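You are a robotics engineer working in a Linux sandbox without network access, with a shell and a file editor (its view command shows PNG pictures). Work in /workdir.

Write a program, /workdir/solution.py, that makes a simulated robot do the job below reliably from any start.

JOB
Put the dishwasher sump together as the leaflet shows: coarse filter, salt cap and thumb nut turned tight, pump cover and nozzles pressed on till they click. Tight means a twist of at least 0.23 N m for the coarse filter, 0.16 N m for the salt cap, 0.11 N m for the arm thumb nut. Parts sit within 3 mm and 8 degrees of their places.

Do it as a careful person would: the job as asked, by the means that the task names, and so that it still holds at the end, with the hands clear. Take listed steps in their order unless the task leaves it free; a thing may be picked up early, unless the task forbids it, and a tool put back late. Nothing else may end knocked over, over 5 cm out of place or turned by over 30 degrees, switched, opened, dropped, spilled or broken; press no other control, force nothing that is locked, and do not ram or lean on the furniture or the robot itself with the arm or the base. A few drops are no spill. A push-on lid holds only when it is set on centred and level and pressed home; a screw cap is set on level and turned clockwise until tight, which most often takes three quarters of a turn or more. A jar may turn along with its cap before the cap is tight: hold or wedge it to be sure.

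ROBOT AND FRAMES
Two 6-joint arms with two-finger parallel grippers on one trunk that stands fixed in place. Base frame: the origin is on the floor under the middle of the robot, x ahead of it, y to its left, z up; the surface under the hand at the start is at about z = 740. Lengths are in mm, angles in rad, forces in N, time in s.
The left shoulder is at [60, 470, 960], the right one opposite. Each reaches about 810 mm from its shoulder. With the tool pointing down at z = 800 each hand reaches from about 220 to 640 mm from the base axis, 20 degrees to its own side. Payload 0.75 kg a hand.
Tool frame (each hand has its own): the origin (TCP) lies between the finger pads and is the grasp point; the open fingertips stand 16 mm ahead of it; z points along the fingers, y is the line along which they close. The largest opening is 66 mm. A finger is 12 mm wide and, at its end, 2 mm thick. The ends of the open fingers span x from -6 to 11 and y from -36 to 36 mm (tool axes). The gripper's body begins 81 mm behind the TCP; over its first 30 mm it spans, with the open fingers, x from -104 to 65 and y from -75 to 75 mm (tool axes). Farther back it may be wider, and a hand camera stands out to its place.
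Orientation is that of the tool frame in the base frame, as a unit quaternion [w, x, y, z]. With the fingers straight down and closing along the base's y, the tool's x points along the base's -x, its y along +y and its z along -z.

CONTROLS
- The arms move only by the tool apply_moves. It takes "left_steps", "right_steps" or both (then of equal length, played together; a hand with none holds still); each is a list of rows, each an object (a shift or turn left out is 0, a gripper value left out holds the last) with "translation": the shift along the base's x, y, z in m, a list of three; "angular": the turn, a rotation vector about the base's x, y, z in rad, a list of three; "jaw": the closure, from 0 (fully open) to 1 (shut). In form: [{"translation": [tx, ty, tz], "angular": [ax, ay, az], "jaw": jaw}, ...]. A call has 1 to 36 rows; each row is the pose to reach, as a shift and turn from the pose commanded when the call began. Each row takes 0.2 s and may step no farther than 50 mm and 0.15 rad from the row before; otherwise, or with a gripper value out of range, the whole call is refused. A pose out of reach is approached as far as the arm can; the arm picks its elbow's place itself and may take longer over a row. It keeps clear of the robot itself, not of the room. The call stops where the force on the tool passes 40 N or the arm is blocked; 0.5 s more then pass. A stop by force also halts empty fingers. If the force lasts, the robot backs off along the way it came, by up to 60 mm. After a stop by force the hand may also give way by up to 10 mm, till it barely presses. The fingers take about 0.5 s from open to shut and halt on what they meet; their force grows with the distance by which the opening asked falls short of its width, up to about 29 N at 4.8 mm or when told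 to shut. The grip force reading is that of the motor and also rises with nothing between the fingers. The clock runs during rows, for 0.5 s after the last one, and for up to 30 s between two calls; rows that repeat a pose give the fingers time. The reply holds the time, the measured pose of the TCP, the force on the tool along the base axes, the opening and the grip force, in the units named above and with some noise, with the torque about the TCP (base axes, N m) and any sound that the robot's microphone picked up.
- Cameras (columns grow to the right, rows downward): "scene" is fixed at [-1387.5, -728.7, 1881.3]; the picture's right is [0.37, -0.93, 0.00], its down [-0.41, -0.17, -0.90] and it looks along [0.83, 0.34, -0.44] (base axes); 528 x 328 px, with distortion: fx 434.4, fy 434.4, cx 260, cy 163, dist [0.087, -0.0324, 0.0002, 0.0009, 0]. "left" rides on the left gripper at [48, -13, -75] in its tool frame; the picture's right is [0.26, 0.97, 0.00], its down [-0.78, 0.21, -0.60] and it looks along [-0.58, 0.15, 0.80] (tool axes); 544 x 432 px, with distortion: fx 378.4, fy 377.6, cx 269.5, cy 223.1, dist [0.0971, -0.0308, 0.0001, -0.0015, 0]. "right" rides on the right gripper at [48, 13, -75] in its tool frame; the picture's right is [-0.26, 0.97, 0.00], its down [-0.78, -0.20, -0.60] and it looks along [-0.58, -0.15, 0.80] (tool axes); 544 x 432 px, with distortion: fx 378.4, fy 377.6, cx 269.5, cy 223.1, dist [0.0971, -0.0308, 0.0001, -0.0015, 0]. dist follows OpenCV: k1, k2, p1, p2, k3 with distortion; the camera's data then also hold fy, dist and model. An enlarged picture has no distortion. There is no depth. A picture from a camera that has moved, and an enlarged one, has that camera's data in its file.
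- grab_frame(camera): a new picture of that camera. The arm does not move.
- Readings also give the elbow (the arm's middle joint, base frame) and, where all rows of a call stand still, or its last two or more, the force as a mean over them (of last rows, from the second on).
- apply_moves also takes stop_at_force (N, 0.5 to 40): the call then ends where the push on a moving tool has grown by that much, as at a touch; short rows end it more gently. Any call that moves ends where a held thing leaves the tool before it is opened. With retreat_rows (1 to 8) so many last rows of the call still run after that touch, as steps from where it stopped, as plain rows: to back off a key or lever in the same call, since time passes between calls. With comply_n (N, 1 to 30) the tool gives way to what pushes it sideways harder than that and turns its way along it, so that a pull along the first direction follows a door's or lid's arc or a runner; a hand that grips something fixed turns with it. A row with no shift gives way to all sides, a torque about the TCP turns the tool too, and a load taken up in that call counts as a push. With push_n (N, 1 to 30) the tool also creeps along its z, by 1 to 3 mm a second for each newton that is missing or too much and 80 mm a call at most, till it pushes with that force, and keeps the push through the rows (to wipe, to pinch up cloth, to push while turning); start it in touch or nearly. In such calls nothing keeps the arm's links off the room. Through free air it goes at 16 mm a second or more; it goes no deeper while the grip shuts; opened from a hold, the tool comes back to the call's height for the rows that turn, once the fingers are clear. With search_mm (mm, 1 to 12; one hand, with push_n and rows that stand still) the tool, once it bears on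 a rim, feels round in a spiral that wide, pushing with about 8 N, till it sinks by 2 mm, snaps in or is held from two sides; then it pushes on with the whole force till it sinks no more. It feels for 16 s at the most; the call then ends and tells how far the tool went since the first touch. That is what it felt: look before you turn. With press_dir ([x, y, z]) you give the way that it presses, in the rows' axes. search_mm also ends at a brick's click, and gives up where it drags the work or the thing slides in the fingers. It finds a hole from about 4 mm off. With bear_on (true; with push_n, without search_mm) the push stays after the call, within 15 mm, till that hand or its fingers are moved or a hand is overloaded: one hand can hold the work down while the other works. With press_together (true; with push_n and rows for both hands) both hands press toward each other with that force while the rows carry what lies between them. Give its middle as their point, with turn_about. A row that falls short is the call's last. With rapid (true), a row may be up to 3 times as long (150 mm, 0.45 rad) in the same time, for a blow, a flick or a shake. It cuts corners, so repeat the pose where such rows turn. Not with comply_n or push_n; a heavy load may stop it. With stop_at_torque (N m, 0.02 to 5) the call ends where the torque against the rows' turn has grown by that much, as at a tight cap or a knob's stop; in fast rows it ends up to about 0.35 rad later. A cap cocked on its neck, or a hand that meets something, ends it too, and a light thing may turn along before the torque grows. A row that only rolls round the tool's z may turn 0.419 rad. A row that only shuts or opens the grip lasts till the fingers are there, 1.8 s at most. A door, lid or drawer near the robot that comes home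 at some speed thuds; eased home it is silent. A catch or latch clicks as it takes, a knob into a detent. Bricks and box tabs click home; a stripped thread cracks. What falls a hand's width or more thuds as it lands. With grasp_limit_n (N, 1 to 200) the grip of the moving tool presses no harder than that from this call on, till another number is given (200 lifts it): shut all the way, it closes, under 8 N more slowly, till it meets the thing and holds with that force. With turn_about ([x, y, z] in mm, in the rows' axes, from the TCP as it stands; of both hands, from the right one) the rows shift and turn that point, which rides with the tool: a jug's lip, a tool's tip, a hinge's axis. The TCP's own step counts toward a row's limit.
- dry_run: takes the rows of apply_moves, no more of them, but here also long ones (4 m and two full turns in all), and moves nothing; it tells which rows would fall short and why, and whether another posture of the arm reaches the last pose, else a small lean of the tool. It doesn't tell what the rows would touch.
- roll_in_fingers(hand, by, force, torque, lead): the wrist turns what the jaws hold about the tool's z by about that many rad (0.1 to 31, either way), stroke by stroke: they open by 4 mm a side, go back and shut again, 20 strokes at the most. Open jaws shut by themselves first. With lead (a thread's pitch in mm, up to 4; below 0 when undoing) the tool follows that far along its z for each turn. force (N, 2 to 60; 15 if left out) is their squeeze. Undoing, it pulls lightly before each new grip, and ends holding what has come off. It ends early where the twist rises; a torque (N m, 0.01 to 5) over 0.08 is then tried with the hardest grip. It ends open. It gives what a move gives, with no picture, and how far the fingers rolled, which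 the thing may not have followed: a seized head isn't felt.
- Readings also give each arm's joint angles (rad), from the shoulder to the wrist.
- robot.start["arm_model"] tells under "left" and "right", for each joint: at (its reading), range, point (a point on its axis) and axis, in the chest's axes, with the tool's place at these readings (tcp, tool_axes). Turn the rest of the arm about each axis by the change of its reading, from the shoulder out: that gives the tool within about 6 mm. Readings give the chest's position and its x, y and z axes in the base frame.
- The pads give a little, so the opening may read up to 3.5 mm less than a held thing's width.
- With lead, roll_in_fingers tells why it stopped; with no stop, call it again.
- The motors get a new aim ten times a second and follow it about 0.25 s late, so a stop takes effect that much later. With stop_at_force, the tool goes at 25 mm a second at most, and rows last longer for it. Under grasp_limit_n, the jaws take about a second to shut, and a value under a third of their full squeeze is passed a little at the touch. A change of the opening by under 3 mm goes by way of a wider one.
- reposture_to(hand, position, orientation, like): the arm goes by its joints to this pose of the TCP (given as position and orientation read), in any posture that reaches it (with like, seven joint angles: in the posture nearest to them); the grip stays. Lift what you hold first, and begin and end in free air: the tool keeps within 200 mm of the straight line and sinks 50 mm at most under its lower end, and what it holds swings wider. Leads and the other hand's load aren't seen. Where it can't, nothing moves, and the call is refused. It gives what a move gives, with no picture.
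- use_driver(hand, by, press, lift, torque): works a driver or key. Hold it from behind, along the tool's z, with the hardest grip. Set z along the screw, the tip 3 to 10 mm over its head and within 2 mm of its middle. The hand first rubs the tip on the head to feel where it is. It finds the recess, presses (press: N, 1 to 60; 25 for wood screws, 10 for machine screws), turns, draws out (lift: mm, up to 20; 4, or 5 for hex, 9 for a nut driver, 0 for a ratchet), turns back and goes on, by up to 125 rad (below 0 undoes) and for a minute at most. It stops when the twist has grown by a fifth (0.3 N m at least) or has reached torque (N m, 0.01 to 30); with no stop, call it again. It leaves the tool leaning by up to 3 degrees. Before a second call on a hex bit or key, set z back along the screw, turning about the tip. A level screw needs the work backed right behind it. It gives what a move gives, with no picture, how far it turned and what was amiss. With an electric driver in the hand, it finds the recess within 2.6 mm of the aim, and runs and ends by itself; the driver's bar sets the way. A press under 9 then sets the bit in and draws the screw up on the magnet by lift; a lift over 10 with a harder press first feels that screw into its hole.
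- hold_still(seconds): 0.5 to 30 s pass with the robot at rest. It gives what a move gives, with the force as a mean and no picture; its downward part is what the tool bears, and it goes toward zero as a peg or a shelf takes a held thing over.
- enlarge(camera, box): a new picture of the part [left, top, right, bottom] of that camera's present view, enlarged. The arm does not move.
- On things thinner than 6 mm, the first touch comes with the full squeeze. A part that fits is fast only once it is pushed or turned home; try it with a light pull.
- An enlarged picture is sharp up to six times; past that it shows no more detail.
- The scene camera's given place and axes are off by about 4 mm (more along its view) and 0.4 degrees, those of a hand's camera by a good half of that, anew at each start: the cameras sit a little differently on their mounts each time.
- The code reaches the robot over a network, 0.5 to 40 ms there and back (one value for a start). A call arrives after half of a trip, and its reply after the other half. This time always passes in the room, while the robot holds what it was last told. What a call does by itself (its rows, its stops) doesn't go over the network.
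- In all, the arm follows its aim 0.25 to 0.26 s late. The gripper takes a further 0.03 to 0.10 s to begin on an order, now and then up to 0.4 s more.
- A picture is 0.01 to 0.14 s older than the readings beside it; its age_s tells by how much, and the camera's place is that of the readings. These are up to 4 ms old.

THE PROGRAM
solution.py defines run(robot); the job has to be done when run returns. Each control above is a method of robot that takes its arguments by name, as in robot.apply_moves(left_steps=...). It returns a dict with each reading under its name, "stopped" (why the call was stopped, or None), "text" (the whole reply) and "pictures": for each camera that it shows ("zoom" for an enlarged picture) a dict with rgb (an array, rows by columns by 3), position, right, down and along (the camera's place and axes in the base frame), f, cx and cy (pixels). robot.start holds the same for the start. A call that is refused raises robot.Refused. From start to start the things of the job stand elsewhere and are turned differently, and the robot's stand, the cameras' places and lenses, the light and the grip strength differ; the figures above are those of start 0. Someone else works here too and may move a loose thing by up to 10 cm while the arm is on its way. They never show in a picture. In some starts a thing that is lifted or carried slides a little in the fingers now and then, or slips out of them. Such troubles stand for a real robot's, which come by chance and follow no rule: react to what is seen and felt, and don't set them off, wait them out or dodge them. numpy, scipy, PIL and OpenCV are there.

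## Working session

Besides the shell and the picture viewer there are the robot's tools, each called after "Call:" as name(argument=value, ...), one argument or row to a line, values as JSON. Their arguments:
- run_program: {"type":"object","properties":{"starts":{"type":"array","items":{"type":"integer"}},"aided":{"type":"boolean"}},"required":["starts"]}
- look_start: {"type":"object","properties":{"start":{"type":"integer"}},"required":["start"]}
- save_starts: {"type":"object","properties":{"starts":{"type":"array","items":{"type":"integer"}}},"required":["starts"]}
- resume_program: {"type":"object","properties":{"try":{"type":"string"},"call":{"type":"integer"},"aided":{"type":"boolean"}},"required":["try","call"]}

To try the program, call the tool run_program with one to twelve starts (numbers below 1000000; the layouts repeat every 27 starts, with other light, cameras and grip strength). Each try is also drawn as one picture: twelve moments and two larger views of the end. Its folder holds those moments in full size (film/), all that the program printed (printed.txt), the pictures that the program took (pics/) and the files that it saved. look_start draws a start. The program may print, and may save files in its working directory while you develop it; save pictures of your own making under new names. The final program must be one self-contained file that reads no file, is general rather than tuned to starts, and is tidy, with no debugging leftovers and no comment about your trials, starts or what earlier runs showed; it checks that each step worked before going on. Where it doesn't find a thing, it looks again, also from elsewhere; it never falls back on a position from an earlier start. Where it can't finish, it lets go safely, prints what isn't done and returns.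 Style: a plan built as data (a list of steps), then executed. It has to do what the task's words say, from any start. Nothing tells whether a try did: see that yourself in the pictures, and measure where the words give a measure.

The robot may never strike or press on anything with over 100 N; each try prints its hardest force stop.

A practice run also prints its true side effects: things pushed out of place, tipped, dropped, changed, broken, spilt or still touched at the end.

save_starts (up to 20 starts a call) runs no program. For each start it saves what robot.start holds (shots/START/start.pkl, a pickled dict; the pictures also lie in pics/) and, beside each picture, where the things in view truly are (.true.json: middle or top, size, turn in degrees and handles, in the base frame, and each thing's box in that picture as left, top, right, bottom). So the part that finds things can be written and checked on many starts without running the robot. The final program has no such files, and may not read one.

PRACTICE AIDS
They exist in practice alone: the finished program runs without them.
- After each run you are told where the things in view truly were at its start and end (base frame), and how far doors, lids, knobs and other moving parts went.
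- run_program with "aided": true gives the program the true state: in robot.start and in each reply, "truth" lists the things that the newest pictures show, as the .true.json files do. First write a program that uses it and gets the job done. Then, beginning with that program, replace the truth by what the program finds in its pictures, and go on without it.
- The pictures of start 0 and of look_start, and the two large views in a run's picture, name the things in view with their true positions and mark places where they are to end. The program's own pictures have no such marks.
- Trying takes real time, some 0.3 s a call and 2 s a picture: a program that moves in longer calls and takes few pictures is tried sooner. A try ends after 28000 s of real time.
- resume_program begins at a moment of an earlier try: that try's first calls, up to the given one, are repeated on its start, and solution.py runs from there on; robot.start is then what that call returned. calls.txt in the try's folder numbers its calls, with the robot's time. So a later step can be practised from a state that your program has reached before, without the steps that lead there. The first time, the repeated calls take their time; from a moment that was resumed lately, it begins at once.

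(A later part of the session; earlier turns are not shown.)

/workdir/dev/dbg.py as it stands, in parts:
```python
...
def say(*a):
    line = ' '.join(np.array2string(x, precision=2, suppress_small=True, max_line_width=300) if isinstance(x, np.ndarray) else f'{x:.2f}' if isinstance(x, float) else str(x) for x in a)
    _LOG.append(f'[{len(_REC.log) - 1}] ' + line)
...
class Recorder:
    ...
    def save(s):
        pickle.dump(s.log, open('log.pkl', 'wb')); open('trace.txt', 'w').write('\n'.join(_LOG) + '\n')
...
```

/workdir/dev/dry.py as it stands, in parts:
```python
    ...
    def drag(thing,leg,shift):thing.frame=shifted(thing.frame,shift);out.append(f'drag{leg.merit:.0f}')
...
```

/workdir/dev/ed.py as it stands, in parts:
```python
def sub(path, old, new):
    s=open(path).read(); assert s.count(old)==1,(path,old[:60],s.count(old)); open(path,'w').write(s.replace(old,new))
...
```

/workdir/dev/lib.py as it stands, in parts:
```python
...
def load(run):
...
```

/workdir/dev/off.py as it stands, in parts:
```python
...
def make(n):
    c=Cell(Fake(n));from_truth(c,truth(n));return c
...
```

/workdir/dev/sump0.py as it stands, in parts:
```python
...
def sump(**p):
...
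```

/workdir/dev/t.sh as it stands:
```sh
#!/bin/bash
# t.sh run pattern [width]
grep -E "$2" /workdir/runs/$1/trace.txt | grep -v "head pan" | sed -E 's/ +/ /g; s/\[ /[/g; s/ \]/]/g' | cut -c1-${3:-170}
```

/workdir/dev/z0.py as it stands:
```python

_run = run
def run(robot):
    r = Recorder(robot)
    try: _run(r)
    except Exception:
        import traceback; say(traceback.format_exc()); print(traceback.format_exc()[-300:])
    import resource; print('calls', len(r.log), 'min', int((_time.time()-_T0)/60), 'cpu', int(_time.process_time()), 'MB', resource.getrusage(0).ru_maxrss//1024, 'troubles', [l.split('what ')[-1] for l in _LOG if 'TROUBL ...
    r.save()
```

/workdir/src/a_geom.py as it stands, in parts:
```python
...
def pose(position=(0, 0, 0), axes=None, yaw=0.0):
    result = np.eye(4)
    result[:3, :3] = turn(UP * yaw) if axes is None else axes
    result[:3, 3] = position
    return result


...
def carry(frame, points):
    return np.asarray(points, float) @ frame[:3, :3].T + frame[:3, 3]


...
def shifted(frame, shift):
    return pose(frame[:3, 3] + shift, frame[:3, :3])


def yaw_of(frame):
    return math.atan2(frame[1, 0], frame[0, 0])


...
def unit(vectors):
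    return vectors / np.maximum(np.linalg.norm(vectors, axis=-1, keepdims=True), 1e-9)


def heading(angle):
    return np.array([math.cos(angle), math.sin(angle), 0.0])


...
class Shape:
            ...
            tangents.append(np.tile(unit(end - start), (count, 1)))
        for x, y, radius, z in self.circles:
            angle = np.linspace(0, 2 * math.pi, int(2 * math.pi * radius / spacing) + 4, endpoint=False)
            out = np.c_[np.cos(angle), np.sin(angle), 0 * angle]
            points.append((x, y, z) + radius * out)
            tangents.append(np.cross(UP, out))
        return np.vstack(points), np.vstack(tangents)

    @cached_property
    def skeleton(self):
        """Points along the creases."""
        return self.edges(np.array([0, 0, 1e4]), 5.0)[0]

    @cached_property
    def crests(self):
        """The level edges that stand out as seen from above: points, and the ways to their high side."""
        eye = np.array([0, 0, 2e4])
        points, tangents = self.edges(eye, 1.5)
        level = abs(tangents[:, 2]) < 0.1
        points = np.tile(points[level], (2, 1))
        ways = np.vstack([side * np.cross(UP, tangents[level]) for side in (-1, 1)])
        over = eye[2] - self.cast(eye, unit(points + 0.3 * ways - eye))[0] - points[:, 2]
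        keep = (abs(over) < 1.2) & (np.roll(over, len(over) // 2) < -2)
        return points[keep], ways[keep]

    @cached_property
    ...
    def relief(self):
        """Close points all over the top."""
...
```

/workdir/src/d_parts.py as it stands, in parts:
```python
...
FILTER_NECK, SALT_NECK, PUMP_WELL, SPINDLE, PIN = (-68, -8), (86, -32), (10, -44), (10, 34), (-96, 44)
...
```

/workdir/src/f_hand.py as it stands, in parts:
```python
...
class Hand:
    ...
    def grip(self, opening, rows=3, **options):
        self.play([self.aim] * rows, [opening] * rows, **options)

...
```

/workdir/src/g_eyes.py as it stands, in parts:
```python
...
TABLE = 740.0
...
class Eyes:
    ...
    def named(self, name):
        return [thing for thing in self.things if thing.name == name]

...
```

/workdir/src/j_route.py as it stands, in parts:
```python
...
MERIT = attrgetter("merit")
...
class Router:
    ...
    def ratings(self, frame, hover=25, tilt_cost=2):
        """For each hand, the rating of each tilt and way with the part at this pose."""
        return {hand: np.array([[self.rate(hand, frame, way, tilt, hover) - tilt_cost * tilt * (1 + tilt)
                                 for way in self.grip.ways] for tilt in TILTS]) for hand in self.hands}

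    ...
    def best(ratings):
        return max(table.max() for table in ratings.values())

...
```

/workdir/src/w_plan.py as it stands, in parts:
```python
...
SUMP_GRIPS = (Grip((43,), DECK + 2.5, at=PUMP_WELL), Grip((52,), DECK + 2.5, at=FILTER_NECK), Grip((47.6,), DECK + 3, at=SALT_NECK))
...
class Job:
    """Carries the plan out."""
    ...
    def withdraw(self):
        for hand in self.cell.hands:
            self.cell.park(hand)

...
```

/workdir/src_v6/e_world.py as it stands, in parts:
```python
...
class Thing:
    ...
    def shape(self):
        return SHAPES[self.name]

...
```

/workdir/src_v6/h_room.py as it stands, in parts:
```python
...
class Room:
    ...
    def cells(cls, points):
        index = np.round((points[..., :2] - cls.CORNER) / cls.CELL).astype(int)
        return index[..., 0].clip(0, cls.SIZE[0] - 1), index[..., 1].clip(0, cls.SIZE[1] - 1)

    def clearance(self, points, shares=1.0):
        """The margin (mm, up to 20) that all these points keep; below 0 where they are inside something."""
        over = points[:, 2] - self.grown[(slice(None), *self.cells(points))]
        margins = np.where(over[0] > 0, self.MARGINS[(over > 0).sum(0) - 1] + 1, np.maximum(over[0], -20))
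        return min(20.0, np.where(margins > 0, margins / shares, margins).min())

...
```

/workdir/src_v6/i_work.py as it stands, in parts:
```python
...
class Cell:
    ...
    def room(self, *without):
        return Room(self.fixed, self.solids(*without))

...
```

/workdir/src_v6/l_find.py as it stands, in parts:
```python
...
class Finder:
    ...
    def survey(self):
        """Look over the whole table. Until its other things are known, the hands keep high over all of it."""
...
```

```bash
cd /workdir && dev/t.sh 035_start232 "^\[(44[0-9]|4[5-9][0-9]|50[0-6])\]" 125 | grep -v "spray arm\|lower\|turn angle" | head -44; python3 - <<'E'
exec(open('/workdir/dev/lib.py').read())
L=load('035_start232')
for i in (436,449,463,477,503,504,620,621):
    n,k,o=L[i];print(i,n,len(k.get('left_steps',[])),o.get('left_position'),o.get('left_joint angles'),o.get('left_wrist_force'),o.get('left_width'))
E
```

```text
[444] sight left sump True 0.53 72 f 378 sur 5 [589.94 -112.74 0.13 0.1 -0.05 86.59]
[444] sight left salt cap False 0.29 230 f 378 sur 0 [86. -32. 59.2 0. 0. 36.47]
[444] truth dishwasher sump [584.0, -107.0, 798.0] [740.0, 857.0] 92.00 0
[444] truth salt cap [613.0, -20.0, 805.0] [796.0, 815.0] 42.00 0
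[445] travel left 871.13 miss [-1.75 0.26 0.52]
[449] shut hand left thing salt cap width 53.30 expected 56.40 miss [-0.4 -0.2 0.61]
[449] stroke hand left thing salt cap height 59.55
[457] sight left sump True 0.65 94 f 378 sur 3 [589.09 -111.45 0.15 0.11 -0.06 86.45]
[457] sight left salt cap False 0.30 227 f 378 sur 0 [86. -32. 58.84 0. 0. 4.17]
[457] truth dishwasher sump [582.0, -105.0, 798.0] [740.0, 857.0] 93.00 0
[457] truth salt cap [610.0, -18.0, 805.0] [795.0, 814.0] 9.00 0
[458] travel left 871.32 miss [-3.14 0.05 -4.06]
[463] shut hand left thing salt cap width 52.70 expected 56.40 miss [0.25 0.16 2.63]
[463] stroke hand left thing salt cap height 59.32
[471] sight left sump True 0.55 80 f 378 sur 7 [587.83 -110.06 0.15 0.11 -0.07 84.98]
[471] sight left salt cap False 0.19 311 f 378 sur 0 [86. -32. 58.48 0. 0. -22.17]
[471] truth dishwasher sump [581.0, -104.0, 798.0] [740.0, 857.0] 93.00 0
[471] truth salt cap [608.0, -16.0, 805.0] [795.0, 814.0] -18.00 0
[472] travel left 870.58 miss [-2.14 2.04 -4.7]
[478] shut hand left thing salt cap width 52.10 expected 56.40 miss [0.69 0.39 3.41]
[478] TROUBLE what the salt cap is not where it was
[481] travel left 845.87 miss [-0.27 -0.49 2.65]
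[482] travel right 851.85 miss [-1.99 0.64 1.17]
[483] sight right salt cap False 0.17 426 f 648 sur 0 [86. -32. 58.48 0. 0. -22.17]
[484] travel right 853.07 miss [-1.18 -0.23 2.46]
[485] travel left 1055.67 miss [0. 0.77 3.56]
[487] travel left 1019.27 miss [0.64 1.08 0.11]
[489] travel left 997.12 miss [-0.44 1.56 0.2]
[491] travel left 997.62 miss [-0.59 -0.39 1.05]
[492] travel right 1060.42 miss [0.22 -1.9 1.19]
[494] travel right 1031.39 miss [-1.23 0.77 2.07]
[497] travel right 1024.34 miss [-0.79 -0.09 -3.13]
[499] travel right 1002.60 miss [0.68 -0.86 -0.]
[501] travel right 1002.70 miss [0.26 0.35 3.65]
[502] travel left 823.57 miss [-3.05 -1.29 1.04]
[503] candidate thing salt cap at [634. 214. 740.] share 0.64 colour [254.15 250.48 243.02] gap 3.05
[504] STOPPED stopped in row 13 (left hand): the force on the tool passed its limit at 44 N (the readings are from after the 
[505] travel left 839.07 miss [3.33 0.26 32.84]
[505] TROUBLE what the left arm was stopped: stopped in row 13 (left hand): the force on the tool passed its limit at 44 N (t
[506] travel left 826.91 miss [-1.89 0.33 -0.28]
436 apply_moves 4 [626.1, -12.1, 815.0] [0.768, 1.168, 0.0, 0.724, -0.688, 0.379, 0.799] [-5.6, 5.4, 3.4] 54.8
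449 apply_moves 4 [626.5, -10.4, 814.7] [0.778, 1.175, 0.0, 0.717, -0.785, 0.408, 0.923] [-8.5, 8.8, 5.8] 53.3
463 apply_moves 4 [625.0, -10.9, 813.4] [0.761, 1.176, 0.0, 0.686, -0.531, 0.426, 0.644] [-12.7, 12.6, 3.6] 52.7
477 apply_moves 3 [627.4, -6.9, 812.0] [0.771, 1.169, 0.0, 0.733, -0.771, 0.394, 0.908] [-1.5, -0.9, 0.9] 65.7
503 enlarge 0 None None None None
504 apply_moves 15 [565.1, 422.8, 828.4] [0.08, 0.925, 0.0, 0.895, 0.033, 1.621, -0.009] [3.7, -1.5, 4.4] 65.9
620 enlarge 0 None None None None
621 apply_moves 15 [565.0, 427.1, 827.3] [0.07, 0.824, 0.0, 1.075, 0.04, 1.435, -0.07] [1.9, -1.2, 4.4] 65.9
```

```bash
cd /workdir && python3 - <<'E'
exec(open('/workdir/dev/ed.py').read())
H,R='src/h_room.py','src/j_route.py'
sub(H,'''    def clearance(self''','''    @cached_property
    def gaps(self):
        """How far each cell lies from all that stands on the table."""
        return cv2.distanceTransform((self.grown[0] < TABLE).astype(np.uint8), cv2.DIST_L2, 5) * self.CELL

    def gap(self, shape, frame):
        """The free space round a shape that stands on the table."""
        return self.gaps[self.cells(carry(frame, shape.relief[::7]))].min()

    def clearance(self''')
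E
cat > dev/z3.py <<'E'

def run(robot):
    r = Recorder(robot)
    try:
        job = Job(r); job.finder.survey(); sump, = job.eyes.named('sump'); start, room = sump.pose(), job.cell.room(sump); best = []
        for angle in np.radians(np.arange(0, 360, 15)):
            free = list(itertools.takewhile(lambda s: room.gap(sump.shape, shifted(start, s)) > 8, np.outer(np.arange(5, 86, 5), heading(angle))))
            if free: best.append((np.linalg.norm(free[-1]) - 5 * math.cos(angle), free[-1]))
        shift = max(best, key=lambda b: b[0])[1]; print('shift', shift); legs = []
        for router in map(job.router, SUMP_GRIPS):
            leg = router.leg(router.ratings(start), router.ratings(shifted(start, shift)))
            legs.append(replace(leg, merit=leg.merit - .15 * abs(np.cross(start[:3, :2] @ leg.grip.at, unit(shift))[2])))
        job.skills.drag(sump, max(legs, key=MERIT), shift); job.withdraw()
    except Exception:
        import traceback; say(traceback.format_exc()); print(traceback.format_exc()[-300:])
    r.save()
E
./mk.sh dev/z3.py; python3 - <<'E'
exec(open('/workdir/dev/off.py').read().split('def best_pick')[0])
for n in range(27):
    c=make(n);s,=c.eyes.named('sump');room=c.room(s);o=[]
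    for a in (180,150,210,120,240,90,270,0):
        o.append(5*len(list(itertools.takewhile(lambda d:room.gap(s.shape,shifted(s.pose(),d*heading(math.radians(a))))>8,np.arange(5,121,5)))))
    F=s.pose();print(n,F[:2,3],round(math.degrees(yaw_of(F))),o,'salt',carry(F,(*SALT_NECK,0))[:2].round(),'front',round(min(carry(t.pose(),t.shape.skeleton)[:,0].min() for t in c.eyes.things)))
E
```

```text
0 [525.  35.] -90 [15, 15, 25, 20, 20, 50, 15, 30] salt [493. -51.] front 284
1 [519. -60.] -84 [20, 20, 20, 25, 25, 20, 20, 120] salt [ 496. -149.] front 232
2 [521. -18.] -91 [20, 25, 25, 15, 25, 10, 40, 20] salt [ 488. -103.] front 247
3 [565.  51.] -101 [55, 60, 60, 30, 40, 25, 40, 120] salt [517. -27.] front 249
4 [523.   4.] -98 [45, 40, 55, 20, 35, 15, 35, 120] salt [479. -77.] front 242
5 [526.  72.] -174 [45, 40, 55, 25, 60, 20, 50, 120] salt [437.  95.] front 247
6 [545. 102.] -99 [35, 35, 45, 15, 40, 10, 40, 120] salt [500.  22.] front 238
7 [532.  83.] -96 [30, 30, 40, 15, 30, 10, 30, 120] salt [491.   1.] front 247
8 [522. -43.] -89 [20, 25, 30, 45, 75, 30, 90, 45] salt [ 492. -130.] front 264
9 [525.  85.] -90 [30, 30, 20, 25, 10, 30, 10, 120] salt [493.  -1.] front 268
10 [ 525. -165.] -90 [5, 10, 10, 15, 15, 35, 25, 20] salt [ 493. -251.] front 256
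11 [532.  77.] -95 [35, 35, 45, 55, 35, 35, 40, 120] salt [493.  -6.] front 243
12 [575.  85.] -90 [25, 30, 30, 15, 45, 15, 40, 5] salt [543.  -1.] front 290
13 [565.   8.] -96 [25, 25, 30, 30, 30, 25, 25, 120] salt [524. -74.] front 243
14 [535. -95.] -55 [15, 35, 20, 80, 30, 65, 45, 120] salt [ 558. -184.] front 264
15 [507. -77.] -92 [30, 35, 25, 60, 30, 55, 60, 35] salt [ 472. -162.] front 277
16 [ 612. -102.] 96 [40, 40, 45, 25, 70, 20, 55, 120] salt [635. -13.] front 308
17 [554. 114.] -88 [10, 15, 15, 30, 25, 25, 80, 120] salt [525.  27.] front 278
18 [537. -46.] 79 [55, 45, 70, 20, 50, 15, 30, 120] salt [585.  32.] front 237
19 [507. 160.] -90 [40, 30, 40, 15, 25, 15, 20, 25] salt [475.  74.] front 276
20 [636. -64.] -93 [40, 40, 30, 30, 15, 25, 15, 120] salt [ 600. -148.] front 330
21 [540. -80.] -88 [45, 35, 30, 30, 15, 30, 15, 120] salt [ 511. -167.] front 271
22 [525. -65.] -90 [65, 75, 75, 10, 45, 10, 35, 20] salt [ 493. -151.] front 257
23 [550.  32.] -85 [65, 65, 55, 50, 25, 45, 20, 120] salt [526. -56.] front 249
24 [544.  45.] -96 [15, 15, 15, 15, 25, 10, 50, 120] salt [503. -37.] front 260
25 [510.  -9.] -79 [25, 25, 30, 20, 40, 20, 90, 35] salt [ 495. -100.] front 248
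26 [548.  56.] -90 [40, 20, 50, 10, 85, 10, 25, 120] salt [516. -30.] front 267
```

Call:
run_program(
  starts=[278,292],
  aided=true,
)

```text
start 278: the program ran to its end; ended at 272 s after 110 calls; force stops 0; side effects: none; picture: runs/036_start278/film.png
truly, at the start (base frame, mm): dishwasher sump middle [522.0, -43.0, 798.0], turned -89.0 degrees; sump seal middle [437.0, 169.0, 751.0], turned -79.0 degrees; flat screen middle [610.0, 156.0, 750.0], turned -106.0 degrees; fine filter middle [317.0, 178.0, 769.0], turned -120.0 degrees; pump impeller middle [383.0, -24.0, 753.0], turned 120.0 degrees; bearing ring middle [622.0, -239.0, 744.0], turned -51.0 degrees; spray arm middle [283.0, -46.0, 750.0], turned -94.0 degrees; coarse filter middle [604.0, -321.0, 773.0], turned -150.0 degrees; pump cover middle [367.0, -195.0, 756.0], turned -133.0 degrees; salt cap middle [323.0, -286.0, 750.0], turned 66.0 degrees; arm thumb nut middle [439.0, -302.0, 749.0], turned -45.0 degrees; blue nozzle middle [404.0, 55.0, 747.0], turned -133.0 degrees; orange nozzle middle [662.0, -118.0, 749.0], turned 140.0 degrees; orange nozzle middle [541.0, -269.0, 749.0], turned -84.0 degrees; seal rest middle [437.0, 169.0, 744.0], turned -79.0 degrees; trap cup middle [393.0, 267.0, 764.0], turned -90.0 degrees
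truly, at the end (base frame, mm): dishwasher sump middle [486.0, -114.0, 798.0], turned -81.0 degrees; sump seal middle [437.0, 169.0, 751.0], turned -79.0 degrees; flat screen middle [610.0, 156.0, 750.0], turned -106.0 degrees; fine filter middle [317.0, 178.0, 769.0], turned -120.0 degrees; pump impeller middle [383.0, -24.0, 753.0], turned 119.0 degrees; bearing ring middle [622.0, -239.0, 744.0], turned -51.0 degrees; spray arm middle [283.0, -46.0, 750.0], turned -94.0 degrees; coarse filter middle [604.0, -321.0, 773.0], turned -150.0 degrees; pump cover middle [367.0, -195.0, 756.0], turned -133.0 degrees; salt cap middle [323.0, -286.0, 750.0], turned 66.0 degrees; arm thumb nut middle [439.0, -302.0, 749.0], turned -45.0 degrees; blue nozzle middle [404.0, 55.0, 747.0], turned -133.0 degrees; orange nozzle middle [662.0, -118.0, 749.0], turned 140.0 degrees; blue nozzle middle [363.0, -131.0, 747.0], turned 69.0 degrees; orange nozzle middle [541.0, -269.0, 749.0], turned -84.0 degrees; yellow baby bottle middle [400.0, -405.0, 796.0], turned -90.0 degrees
shift [-21.99961883 -82.10369523   0.        ]

start 292: the program ran to its end; ended at 277 s after 116 calls; force stops 0; side effects: none; picture: runs/036_start292/film.png
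truly, at the start (base frame, mm): dishwasher sump middle [525.0, -65.0, 798.0], turned -90.0 degrees; sump seal middle [415.0, 159.0, 751.0], turned -65.0 degrees; flat screen middle [579.0, 148.0, 750.0], turned -35.0 degrees; fine filter middle [304.0, 220.0, 769.0], turned 8.0 degrees; pump impeller middle [691.0, -340.0, 753.0], turned 81.0 degrees; bearing ring middle [340.0, -320.0, 744.0], turned -26.0 degrees; spray arm middle [310.0, -55.0, 750.0], turned -90.0 degrees; coarse filter middle [632.0, -248.0, 773.0], turned 48.0 degrees; pump cover middle [472.0, -258.0, 756.0], turned -54.0 degrees; salt cap middle [341.0, -241.0, 750.0], turned 129.0 degrees; arm thumb nut middle [275.0, -346.0, 749.0], turned 101.0 degrees; blue nozzle middle [369.0, -1.0, 747.0], turned -29.0 degrees; orange nozzle middle [640.0, -81.0, 749.0], turned -146.0 degrees; blue nozzle middle [356.0, 63.0, 747.0], turned -142.0 degrees; seal rest middle [415.0, 159.0, 744.0], turned -65.0 degrees; trap cup middle [393.0, 267.0, 764.0], turned -90.0 degrees
truly, at the end (base frame, mm): dishwasher sump middle [461.0, -33.0, 798.0], turned -96.0 degrees; sump seal middle [415.0, 159.0, 751.0], turned -65.0 degrees; flat screen middle [579.0, 148.0, 750.0], turned -35.0 degrees; fine filter middle [304.0, 220.0, 769.0], turned 8.0 degrees; pump impeller middle [691.0, -340.0, 753.0], turned 81.0 degrees; spray arm middle [310.0, -55.0, 750.0], turned -90.0 degrees; coarse filter middle [632.0, -248.0, 773.0], turned 48.0 degrees; pump cover middle [472.0, -258.0, 756.0], turned -54.0 degrees; salt cap middle [341.0, -241.0, 750.0], turned 129.0 degrees; arm thumb nut middle [275.0, -346.0, 749.0], turned 101.0 degrees; blue nozzle middle [369.0, -1.0, 747.0], turned -29.0 degrees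; orange nozzle middle [640.0, -81.0, 749.0], turned -146.0 degrees; orange nozzle middle [265.0, -105.0, 749.0], turned 33.0 degrees; yellow baby bottle middle [400.0, -405.0, 796.0], turned -90.0 degrees; upturned half bowl middle [460.0, 485.0, 793.0], turned -90.0 degrees; dip tube middle [395.0, 347.0, 774.0], turned -90.0 degrees
shift [-64.95190528  37.5          0.        ]
```

```bash
cd /workdir && ./mk.sh dev/z0.py && wc -l src/*.py solution.py && cat src/w_plan.py
```

```text
   202 src/a_geom.py
   177 src/b_view.py
    57 src/c_arm.py
    98 src/d_parts.py
    92 src/e_world.py
   228 src/f_hand.py
   143 src/g_eyes.py
    70 src/h_room.py
   123 src/i_work.py
   157 src/j_route.py
   219 src/k_skills.py
   316 src/l_find.py
   294 src/w_plan.py
  2259 solution.py
  4435 total

# ---------------------------------------------------------------- the plan

@dataclass(frozen=True)
class Step:
    part: str
    grip: Grip
    base: str           # what it goes on
    seat: tuple         # where its foot comes to rest in the base
    entry: float        # how far over the seat its foot is when it first meets the base
    leeway: float = 4   # how far over the seat it may come to a halt (less where the base gives way)
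    click: bool = False
    twist: float = 0.0  # N m, for a part that is turned tight


TAB_WAYS = (0, math.pi, *(side * math.pi / 2 + swing for side in (-1, 1) for swing in (-0.35, -0.2, 0, 0.2, 0.35)))
HUB_WAYS = tuple(side + swing for side in (-math.pi, 0) for swing in (-0.45, -0.22, 0, 0.22, 0.45))
HUB = Grip((37.4,), 3, 6, (0, 0), HUB_WAYS, math.pi)
SUMP_GRIPS = (Grip((43,), DECK + 2.5, at=PUMP_WELL), Grip((52,), DECK + 2.5, at=FILTER_NECK), Grip((47.6,), DECK + 3, at=SALT_NECK))

PLAN = [
    Step("seal", Grip((61,), -1), "sump", (*FILTER_NECK, DECK), 10.5, leeway=5.5),
    Step("impeller", Grip((12.6,), 14, 19), "sump", (*PUMP_WELL, DECK), 15.4),
    Step("flat screen", Grip((32, 8), 6, 10, (10, 42), TAB_WAYS, 2 * math.pi), "sump", (-68, 0, 50.2), 6.6, leeway=2),
    Step("pump cover", Grip((50.8,), 12, 21), "sump", (*PUMP_WELL, DECK), 10, leeway=2, click=True),
    Step("fine filter", Grip((45.6,), 50), "sump", (*FILTER_NECK, 10), 46.5),
    Step("salt cap", Grip((56.4,), 5, 10), "sump", (*SALT_NECK, 56.3), 5.4, leeway=2, twist=0.16),
    Step("bearing ring", Grip((27.6,), 2, 3), "sump", (*SPINDLE, 84), 32.3),
    Step("coarse filter", Grip((51.2,), 44), "sump", (*FILTER_NECK, 26.2), 41.8, leeway=2, twist=0.23),
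    Step("spray arm", HUB, "sump", (*SPINDLE, 93), 23.3),
    Step("thumb nut", Grip((29.6,), 6, 8), "sump", (*SPINDLE, 116.4), 0, leeway=2, twist=0.11),
    Step("blue nozzle", Grip((16,), 3, 6), "spray arm", (INNER_PEG, 0, BLADE), 6.5, leeway=1.2, click=True),
    Step("blue nozzle", Grip((16,), 3, 6), "spray arm", (-INNER_PEG, 0, BLADE), 6.5, leeway=1.2, click=True),
    Step("orange nozzle", Grip((16,), 4, 10), "spray arm", (OUTER_PEG, 0, BLADE), 6.5, leeway=-1.5, click=True),
    Step("orange nozzle", Grip((16,), 4, 10), "spray arm", (-OUTER_PEG, 0, BLADE), 6.5, leeway=-1.5, click=True),
]


class Job:
    """Carries the plan out."""

    def __init__(self, robot):
        self.cell = Cell(robot)
        self.eyes, self.skills = self.cell.eyes, Skills(self.cell)
        self.finder = Finder(self.cell, sorted(["sump"] + [step.part for step in PLAN], key=list(LOOKS).index))
        self.fitted, self.threaded, self.lost, self.trouble = {}, {}, {}, None

    def loose(self, name):
        return [thing for thing in self.eyes.named(name) if thing not in self.fitted.values()]

    def seats(self, sump):
        """The pose of each step's part when all are on a sump at this pose."""
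        bases, seats = {"sump": sump}, {}
        for step in PLAN:
            seats[step] = bases[step.part] = bases[step.base] @ pose(step.seat)
        return seats

    def router(self, grip, *without):
        return Router(self.cell.hands, self.cell.room(*without), grip)

    def parts(self):
        """The loose parts, each with a step that uses it."""
        return {thing: step for step in PLAN for thing in self.loose(step.part)}

    def prospect(self, sump, frame):
        """How well all seats and all parts could be reached with the sump at this pose."""
        parts, merits = self.parts(), []
        room = Room(self.cell.fixed, [(sump.shape, frame)])
        for step, seat in self.seats(frame).items():
            router = Router(self.cell.hands, room, step.grip)
            merits.append(router.best(router.seat_ratings(seat, step.entry)))
        merits += [Router(self.cell.hands, room, step.grip.high).ease(thing.pose()) for thing, step in parts.items()]
        return np.clip(np.subtract(merits, EASY), HOPELESS, 0).sum()

    def draw_near(self):
        """Pull the sump a little nearer where it, or a part behind it, is hard to reach."""
        sump, = self.eyes.named("sump")
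        start, room = sump.pose(), self.cell.room(sump)
        rim = sump.shape.skeleton[abs(sump.shape.skeleton[:, 2] - DECK) < 0.1] * (1, 1, 0) + 3 * UP
        now, gains = self.prospect(sump, start), []
        for angle in np.radians([180, 150, 210, 120, 240, 90, 270]) if now < -12 else ():
            free = list(itertools.takewhile(lambda shift: room.clearance(carry(shifted(start, shift), rim)) > 6,
                                            np.outer(np.arange(7, 38, 5), heading(angle))))
            gains += [(self.prospect(sump, shifted(start, shift)) - now, shift) for shift in free[:1:-2]]
        gain, shift = max(gains, key=lambda option: option[0] - 0.1 * np.linalg.norm(option[1]), default=(0, None))
        trace("prospect", now=now, gain=gain, shift=shift)
        if gain > 8:
            legs = []
            for router in map(self.router, SUMP_GRIPS):
                leg = router.leg(router.ratings(start), router.ratings(shifted(start, shift)))
                lever = abs(np.cross(start[:3, :2] @ leg.grip.at, unit(shift))[2])
                legs.append(replace(leg, merit=leg.merit - 0.15 * lever))
            self.skills.drag(sump, max(legs, key=MERIT), shift)

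    def fetch(self):
        """Bring to the front the parts that would be hard to take once the sump is built up."""
        sump, = self.eyes.named("sump")
        built = [(sump.shape, sump.pose())]
        bare = Room(self.cell.fixed, built)
        for step, seat in self.seats(sump.pose()).items():
            routers = [Router(self.cell.hands, room, step.grip) for room in (bare, Room(self.cell.fixed, built))]
            for thing in self.loose(step.part):
                now, later = (router.ease(thing.pose()) for router in routers)
                if later < min(EASY, now - 3):
                    self.attempt(self.set_aside, thing, step, tries=3)
            built.append((SHAPES[step.part], seat))

    def route(self, thing, step, seat, direct=True):
        """The first leg of a part's best route. Where it is only carried to a spot, a higher grip may serve."""
        router = self.router(step.grip, thing)
        there = router.seat_ratings(seat, step.entry)
        legs = [router.first_leg(thing, there, direct)]
        if legs[0].merit < HARD:
            leg = self.router(step.grip.high, thing).first_leg(thing, there, direct=False)
            legs.append(replace(leg, merit=leg.merit - 3))
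        return max(legs, key=MERIT)

    def make_room(self, thing, step):
        """Set aside the loose part that most hinders the taking of a thing. Tell whether there was one."""
        def ease(*without):
            return self.router(step.grip.high, thing, *without).ease(thing.pose())

        parts, now = self.parts(), ease()
        near = [other for other in parts if 0 < math.dist(other.pose()[:3, 3], thing.pose()[:3, 3]) < 230]
        if now > HARD or ease(*near) <= now + 10:
            return False
        other = max(near, key=lambda other: ease(other) - ease(*(third for third in near if third is not other)))
        trace("room", thing=thing, other=other, now=now)
        self.set_aside(other, parts[other], clear=False)
        return True

    def set_aside(self, thing, step, clear=True):
        """Carry a loose part to a free spot."""
        for _ in range(2 * clear):
            if not self.make_room(thing, step):
                break
        sump, = self.eyes.named("sump")
        self.move(thing, self.route(thing, step, self.seats(sump.pose())[step], direct=False))

    def move(self, thing, leg):
        """Take a part, and set it down if the leg ends on a spot."""
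        trace("route", thing=thing, leg=leg)
        if leg.merit < HOPELESS:
            raise Trouble(f"no hand can bring the {thing.name} to its place")
        self.skills.take(thing, leg)
        if leg.spot is not None:
            self.skills.set_down(leg.hand, leg.spot @ pose(yaw=leg.yaw))

    def bring(self, step, base):
        """Take the step's part, by way of the table if need be. Tell the part and how it is to be turned on its seat."""
        if not self.loose(step.part):
            self.finder.seek(next(thing for thing in self.finder.all if thing.name == step.part and thing not in self.eyes.things))
        for _ in range(5):
            legs = {thing: self.route(thing, step, base.pose() @ pose(step.seat)) for thing in self.loose(step.part)}
            thing, leg = max(legs.items(), key=lambda option: option[1].merit)
            if leg.merit > HARD or not self.make_room(thing, step):
                self.move(thing, leg)
                if leg.spot is None:
                    return thing, leg.yaw
        raise Trouble(f"no hand can bring the {step.part} to its place")

    def fit(self, step):
        """Set the step's part on its seat, make it fast and check that."""
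        base, = self.eyes.named(step.base)
        thing, felt = self.threaded.get(step), True
        if step in self.fitted:
            return
        if step.base == "spray arm":
            self.square(math.radians(15))
        if thing not in self.eyes.things or thing.parent is not base:
            thing, yaw = self.bring(step, base)
            hand = thing.parent
            felt = self.skills.insert(hand, step, base, yaw) < 2 or step.twist > 0
        if step.twist:
            self.threaded[step] = thing
            hand = self.skills.tighten(thing, base, step.seat[:2], step.grip, step.twist)
        elif step.click:
            self.fitted[step] = thing
            self.skills.let_go(hand, base)
            thing.put(base, pose(step.seat), EXACT)
            return
        else:
            self.skills.let_go(hand, base)
        self.confirm(hand, thing, base, step, felt)
        self.fitted[step] = thing

    def confirm(self, hand, thing, base, step, felt):
        """See that a part sits on its seat. Where it was felt to get there, only a clear sight speaks against that."""
        azimuth, tilt = yaw_of(hand.pose()) + math.pi, math.acos(min(1.0, -hand.pose()[2, 2]))
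        for swing in (0, 0.9):
            self.cell.view(hand, thing, azimuth - math.copysign(swing, hand.joints[5]), tilt)
            if self.eyes.sight(hand, hand.look(), base, NUDGED) is False:
                raise Lost(base)
            picture = self.eyes.zoom(hand, thing)
            free = self.eyes.measure(hand, picture, thing, SLID)
            found = inverse(base.pose()) @ hand.camera.pose() @ free.frame
            seat = pose((*step.seat[:2], thing.frame[2, 3] if step.twist else step.seat[2]), yaw=yaw_of(found))
            thing.put(base, seat, EXACT)
            home = self.eyes.measure(hand, picture, thing, SLID / 4)
            off = twist_of(inverse(seat) @ found)
            trace("seated", thing=thing, free=free.share, off=deg(off), home=home.share, felt=bool(felt))
            trace("truth", thing=thing)
            seen = max(free.share, home.share) > 0.35
            askew = (np.linalg.norm(off.reshape(2, 3), axis=1) > (2.8, 0.1)).any() and off[2] > -1.5
            if seen and not (askew and (not felt or free.share > max(0.8, home.share + 0.2))):
                return
        if seen:
            thing.put(base, found, SLID)
            raise Trouble(f"the {step.part} does not sit right")
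        if not step.twist:
            raise Lost(thing)

    def find_arm(self, arm):
        """See how the spray arm has spun on the sump, from another side if need be."""
        for hand in sorted(self.cell.hands, key=lambda hand: math.dist(hand.pose()[:3, 3], arm.pose()[:3, 3])):
            self.cell.view(hand, arm)
            picture = hand.look()
            if self.eyes.sight(hand, picture, arm.parent, NUDGED) and self.eyes.sight_spun(hand, picture, arm):
                return
        raise Lost(arm.parent)

    def square(self, tolerance):
        """Turn the spray arm by its hub till it is in line with the sump."""
        arm, = self.eyes.named("spray arm")
        for _ in range(6):
            self.find_arm(arm)
            angle = -wrap(yaw_of(arm.frame), math.pi)
            trace("square", angle=math.degrees(angle)); trace("truth", thing=arm)
            if abs(angle) < tolerance:
                return
            router = self.router(replace(HUB, period=2 * math.pi), arm, *self.eyes.named("thumb nut"))
            here = router.ratings(arm.pose())
            legs = {part: router.leg(here, router.ratings(arm.pose() @ pose(yaw=part))) for part in (angle, angle / 2)}
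            part = max(legs, key=lambda part: legs[part].merit + 20 * part / angle)
            trace("swing", thing=arm, leg=legs[part])
            self.skills.swing(arm, legs[part], yaw_of(arm.frame) + part)
        raise Trouble("the spray arm does not stay in line with the sump")

    def attempt(self, action, *arguments, tries=6):
        """Try an action, each time with empty hands and with what got lost found again. Tell whether it worked."""
        for _ in range(tries):
            try:
                self.free_hands()
                for thing in list(self.lost):
                    self.finder.seek(thing, self.lost[thing])
                    del self.lost[thing]
                action(*arguments)
                return True
            except (Trouble, ValueError, self.cell.robot.Refused) as trouble:
                trace("TROUBLE", what=str(trouble) if isinstance(trouble, Trouble) else __import__("traceback").format_exc()[-400:])
                self.trouble = trouble
                if isinstance(trouble, Lost) and trouble.thing not in self.fitted.values():
                    self.lost[trouble.thing] = trouble.thing.pose()[:3, 3]
        return False

    def free_hands(self):
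        for hand in self.cell.hands:
            if hand.held and not hand.robbed:
                self.cell.rise(hand, 30)
                self.skills.put_away(hand)
            elif hand.held:
                self.skills.let_go(hand, self.eyes.table)
            elif not hand.opening:
                hand.grip(min(FULL_OPENING, hand.width + 14))
                self.cell.rise(hand, 30)

    def withdraw(self):
        for hand in self.cell.hands:
            self.cell.park(hand)

    def assemble(self):
        """Tell what could not be done."""
        if not self.attempt(self.finder.survey, tries=2):
            return [step.part for step in PLAN]
        self.attempt(self.draw_near, tries=1)
        self.fetch()
        return self.build(0)

    def build(self, first):
        for k, step in list(enumerate(PLAN))[first:]:
            trace("step", job=self, k=k)
            if not self.attempt(self.fit, step):
                return [step.part for step in PLAN[k:]]
            for hand in self.cell.hands:
                hand.shunned.clear()
        return [] if self.attempt(self.square, math.radians(4)) else ["spray arm in line"]


def run(robot):
    job = Job(robot)
    undone = job.assemble()
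    print(f"Not done: {', '.join(undone)} ({job.trouble})." if undone else "The sump is put together.")
    job.lost.clear()
    job.attempt(job.withdraw)
```

```bash
cd /workdir && cat src/h_room.py src/j_route.py
```

```text
# ---------------------------------------------------------------- where there is room for a hand

def box_points(xs, ys, zs, spacing=13.0):
    return np.array(list(itertools.product(*[np.linspace(low, high, int((high - low) / spacing) + 2)
                                             for low, high in (xs, ys, zs)])))


@cache
def hand_points(side, opening):
    """Points all over a hand (tool frame), and what share of a margin each needs."""
    points, aside = [], -13 if side == "left" else 13
    for share in (0, 0.06, 0.14, 0.25, 0.4, 0.6, 0.8, 1):
        for x, y, sign in itertools.product((-2.5 - 19.5 * share, 3.4, 9 + 12 * share), (5.5 * share, 2.3 + 25 * share), (-1, 1)):
            points.append((x, sign * (opening / 2 + y), 16 - 58 * share))
    for sign in (-1, 1):
        points.extend(box_points((-28, 32), (opening / 2 + 3, opening / 2 + 28), (-62, -50), 16) * (1, sign, 1))
    points = np.vstack([points, box_points((-25, 25), (-75, 75), (-94, -81)),
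                        box_points((30, 66), (aside - 20, aside + 20), (-95, -70), 19),
                        box_points((-104, -25), (-23, 23), (-125, -90), 18),
                        box_points((-35, 35), (-45, 45), (-190, -110), 31)])
    return points, np.clip(0.15 + (16 - points[:, 2]) / 90, 0, 1)


class Room:
    """A map of the heights over the table, grown by a number of margins."""

    CELL, CORNER, SIZE = 2.0, np.array([100.0, -640.0]), (420, 640)
    MARGINS = np.array([0.0, 2, 4, 6, 10, 14, 20])
    FRONT, TOP = 175, 900          # of the robot's own stand

    def __init__(self, fixed, solids):
        heights = fixed.copy()
        for shape, frame in solids:
            points = carry(frame, shape.relief)
            np.maximum.at(heights, self.cells(points), points[:, 2].astype(np.float32))
        self.grown = np.array([cv2.dilate(heights, self.disc(margin)) + margin / 2 for margin in self.MARGINS])

    @classmethod
    def disc(cls, radius):
        steps = np.arange(-int(radius / cls.CELL), int(radius / cls.CELL) + 1) * cls.CELL
        return (np.hypot(steps, steps[:, None]) <= radius + 0.5).astype(np.uint8)

    @classmethod
    def cells(cls, points):
        index = np.round((points[..., :2] - cls.CORNER) / cls.CELL).astype(int)
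        return index[..., 0].clip(0, cls.SIZE[0] - 1), index[..., 1].clip(0, cls.SIZE[1] - 1)

    @cached_property
    def gaps(self):
        """How far each cell lies from all that stands on the table."""
        return cv2.distanceTransform((self.grown[0] < TABLE).astype(np.uint8), cv2.DIST_L2, 5) * self.CELL

    def gap(self, shape, frame):
        """The free space round a shape that stands on the table."""
        return self.gaps[self.cells(carry(frame, shape.relief[::7]))].min()

    def clearance(self, points, shares=1.0):
        """The margin (mm, up to 20) that all these points keep; below 0 where they are inside something."""
        over = points[:, 2] - self.grown[(slice(None), *self.cells(points))]
        margins = np.where(over[0] > 0, self.MARGINS[(over > 0).sum(0) - 1] + 1, np.maximum(over[0], -20))
        return min(20.0, np.where(margins > 0, margins / shares, margins).min())

    def hand_clearance(self, hand, joints, cloud, lift=0.0):
        """The margin of a hand's points, from the robot's stand too, and of its forearm."""
        frames, read = hand.arm.frames(joints + hand.errors), carry(hand.arm.tool(joints), cloud[0])
        bone = np.vstack([np.linspace(frames[2][:3, 3], frames[4][:3, 3], 11), frames[5][:3, 3]])
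        forearm = bone[:, None] + 42 * unit(np.array([(0, 0, -1.0), (1, 0, -0.6), (-1, 0, -0.6), (0, 1, -0.6), (0, -1, -0.6)]))
        return min(self.clearance(carry(frames[-1], cloud[0]) + lift * UP, cloud[1]), self.clearance(forearm.reshape(-1, 3)),
                   2 * (read[read[:, 2] < self.TOP, 0].min(initial=1e3) - self.FRONT))

# ---------------------------------------------------------------- choosing hand and grip

EASY, HARD, HOPELESS = -16.0, -28.0, -100.0       # merits
TILTS = np.radians(np.arange(0, 58, 3))
ALL_ROUND = tuple(np.radians(np.arange(-180, 180, 10)))


@dataclass(frozen=True)
class Grip:
    """Where the fingers take a part."""

    size: tuple                 # of what they hold: its diameter, or its length and thickness
    tips: float                 # height of the fingertips over the part's foot
    highest: float = 0.0        # the same, where the part is only fetched
    at: tuple = (0, 0)
    ways: tuple = ALL_ROUND     # the directions in the part toward which the tool may lean
    period: float = 1e-9        # the turn after which the part fits again

    def tool(self, way, tilt):
        """The tool's pose in the part when it leans that way by that much."""
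        tip = 3.4 + 3 * min(tilt / 0.45, 1)
        axes = turn(UP * way) @ turn((0, -tilt, 0)) @ DOWN
        return pose((*self.at, self.tips + (8.4 - tip) * math.sin(tilt)), axes) @ pose((-tip, 0, -15.65))

    def width(self, way):
        return self.size[0] if len(self.size) == 1 else abs(heading(way)[1::-1]) @ self.size

    def opening(self, way):
        return min(FULL_OPENING, round(self.width(way)) + 12)

    @property
    def high(self):
        return replace(self, tips=max(self.tips, self.highest))


@dataclass(frozen=True)
class Leg:
    """One carry: who takes the part and how, and where it is set down (on its seat if there is no spot)."""

    merit: float
    hand: Hand
    grip: Grip
    tilt: float
    way: float
    yaw: float                  # of the part in its seat or spot
    spot: np.ndarray = None

    def tool(self, thing):
        return thing.pose() @ self.grip.tool(self.way, self.tilt)


MERIT = attrgetter("merit")


def free_spots(room, shape, hands, period):
    """Free places for a part on the table, the roomiest and nearest to the hands first."""
    free = cv2.distanceTransform((room.grown[0] < TABLE).astype(np.uint8), cv2.DIST_L2, 5) * Room.CELL
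    yaws = np.arange(0, period if shape.radius > 60 else 0.1, math.pi / 6)
    found, chosen = [], []
    for x, y, yaw in itertools.product(range(295, 520, 15), range(-240, 241, 15), yaws):
        spot = pose((x, y, TABLE), yaw=yaw)
        points = carry(spot, shape.relief[::7])
        gap = free[Room.cells(points)].min()
        if gap > 12 and points[:, 0].min() > 270:
            stretch = max(math.dist((x, y), hand.arm.shoulder[:2]) for hand in hands)
            found.append((min(gap, 45) - 0.2 * max(0, stretch - 570), spot))
    for _, spot in sorted(found, key=lambda item: -item[0]):
        if len(chosen) < 4 + 3 * len(yaws) and all(
                np.linalg.norm(twist_of(inverse(other) @ spot) / (45, 45, 1, 1, 1, 0.4)) > 1 for other in chosen):
            chosen.append(spot)
    return chosen


class Router:
    """Finds the best way to carry a part to its seat: at one go, or by a spot on the table where it changes hands.
    Merits are 0 at best."""

    CHANGE = 7.0

    def __init__(self, hands, room, grip):
        self.hands, self.room, self.grip = hands, room, grip

    def margin(self, hand, joints, way):
        return self.room.hand_clearance(hand, joints, hand_points(hand.side, self.grip.opening(way)), lift=2.0)

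    def rate(self, hand, frame, way, tilt, hover):
        """How well a hand can come down from that much higher to its grip on a part at this pose."""
        tool = frame @ self.grip.tool(way, tilt)
        joints = hand.solve(tool)
        above = hand.solve(shifted(tool, hover * UP)) if hand.arm.allows(joints) else joints
        if not hand.arm.allows(above):
            return -math.inf
        margin, elbow = self.margin(hand, joints, way), min(joints[2], above[2])
        return (min(margin - 14, 0) - 3 * max(0, 5 - margin) - 0.8 * abs(joints[5]) - 2 * abs(joints[3])
                - 16 * max(0, 0.85 - elbow) - sum(12 for failed in hand.shunned if abs(joints - failed).max() < 0.35))

    def ratings(self, frame, hover=25, tilt_cost=2):
        """For each hand, the rating of each tilt and way with the part at this pose."""
        return {hand: np.array([[self.rate(hand, frame, way, tilt, hover) - tilt_cost * tilt * (1 + tilt)
                                 for way in self.grip.ways] for tilt in TILTS]) for hand in self.hands}

    def seat_ratings(self, seat, entry):
        return self.ratings(seat, entry + 22, 10)

    @staticmethod
    def best(ratings):
        return max(table.max() for table in ratings.values())

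    def ease(self, frame):
        """How well a part at this pose can be taken."""
        return self.best(self.ratings(frame))

    def leg(self, here, there, spot=None):
        ways, legs = np.array(self.grip.ways), []
        yaws = ways - ways[:, None]
        fits = abs(wrap(yaws, self.grip.period)) < 1e-6
        for hand in self.hands:
            merits = np.where(fits, here[hand][:, :, None] + there[hand][:, None], -np.inf)
            tilt, first, second = np.unravel_index(merits.argmax(), merits.shape)
            legs.append(Leg(merits.max(), hand, self.grip, TILTS[tilt], ways[first], yaws[first, second], spot))
        return max(legs, key=MERIT)

    def first_leg(self, thing, there, direct=True):
        """The first leg of the best route to a seat with these ratings; its merit is that of the whole route."""
        here = self.ratings(thing.pose())
        best = self.leg(here, there)
        if not direct:
            best = replace(best, merit=-math.inf)
        hopeful = self.best(here) + self.best(there) - self.CHANGE > best.merit
        for spot in free_spots(self.room, thing.shape, self.hands, self.grip.period) if hopeful else ():
            between = self.ratings(spot)
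            first = self.leg(here, between, spot)
            merit = first.merit + self.leg(between, there).merit - self.CHANGE
            if merit > best.merit:
                best = replace(first, merit=merit)
        return best

    def stroke_length(self, hand, axis, tool):
        """How far (rad) a hand at this pose can turn clockwise round an upright axis."""
        for angle in np.arange(0.05, 5, 0.1):
            joints = hand.solve(axis @ pose(yaw=-angle) @ inverse(axis) @ tool)
            if not hand.arm.allows(joints) or joints[2] < 0.62 or self.margin(hand, joints, 0) < 4:
                break
        return max(0.0, angle - 0.1)

    def best_stroke(self, frame):
        """The hand, tilt and way from which a part at this pose can be turned farthest."""
        legs = []
        for hand, ratings in self.ratings(frame, 22, 0).items():
            for tilt, row in zip(TILTS, ratings):
                good = row > -17
                for k in np.flatnonzero(good & ~np.roll(good, -1)):
                    way = self.grip.ways[k]
                    length = self.stroke_length(hand, frame, frame @ self.grip.tool(way, tilt))
                    legs.append(Leg(math.log(min(length, 3) + 1e-3) - 1.5 * tilt, hand, self.grip, tilt, way, -length))
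        return max(legs, key=MERIT, default=None)
```

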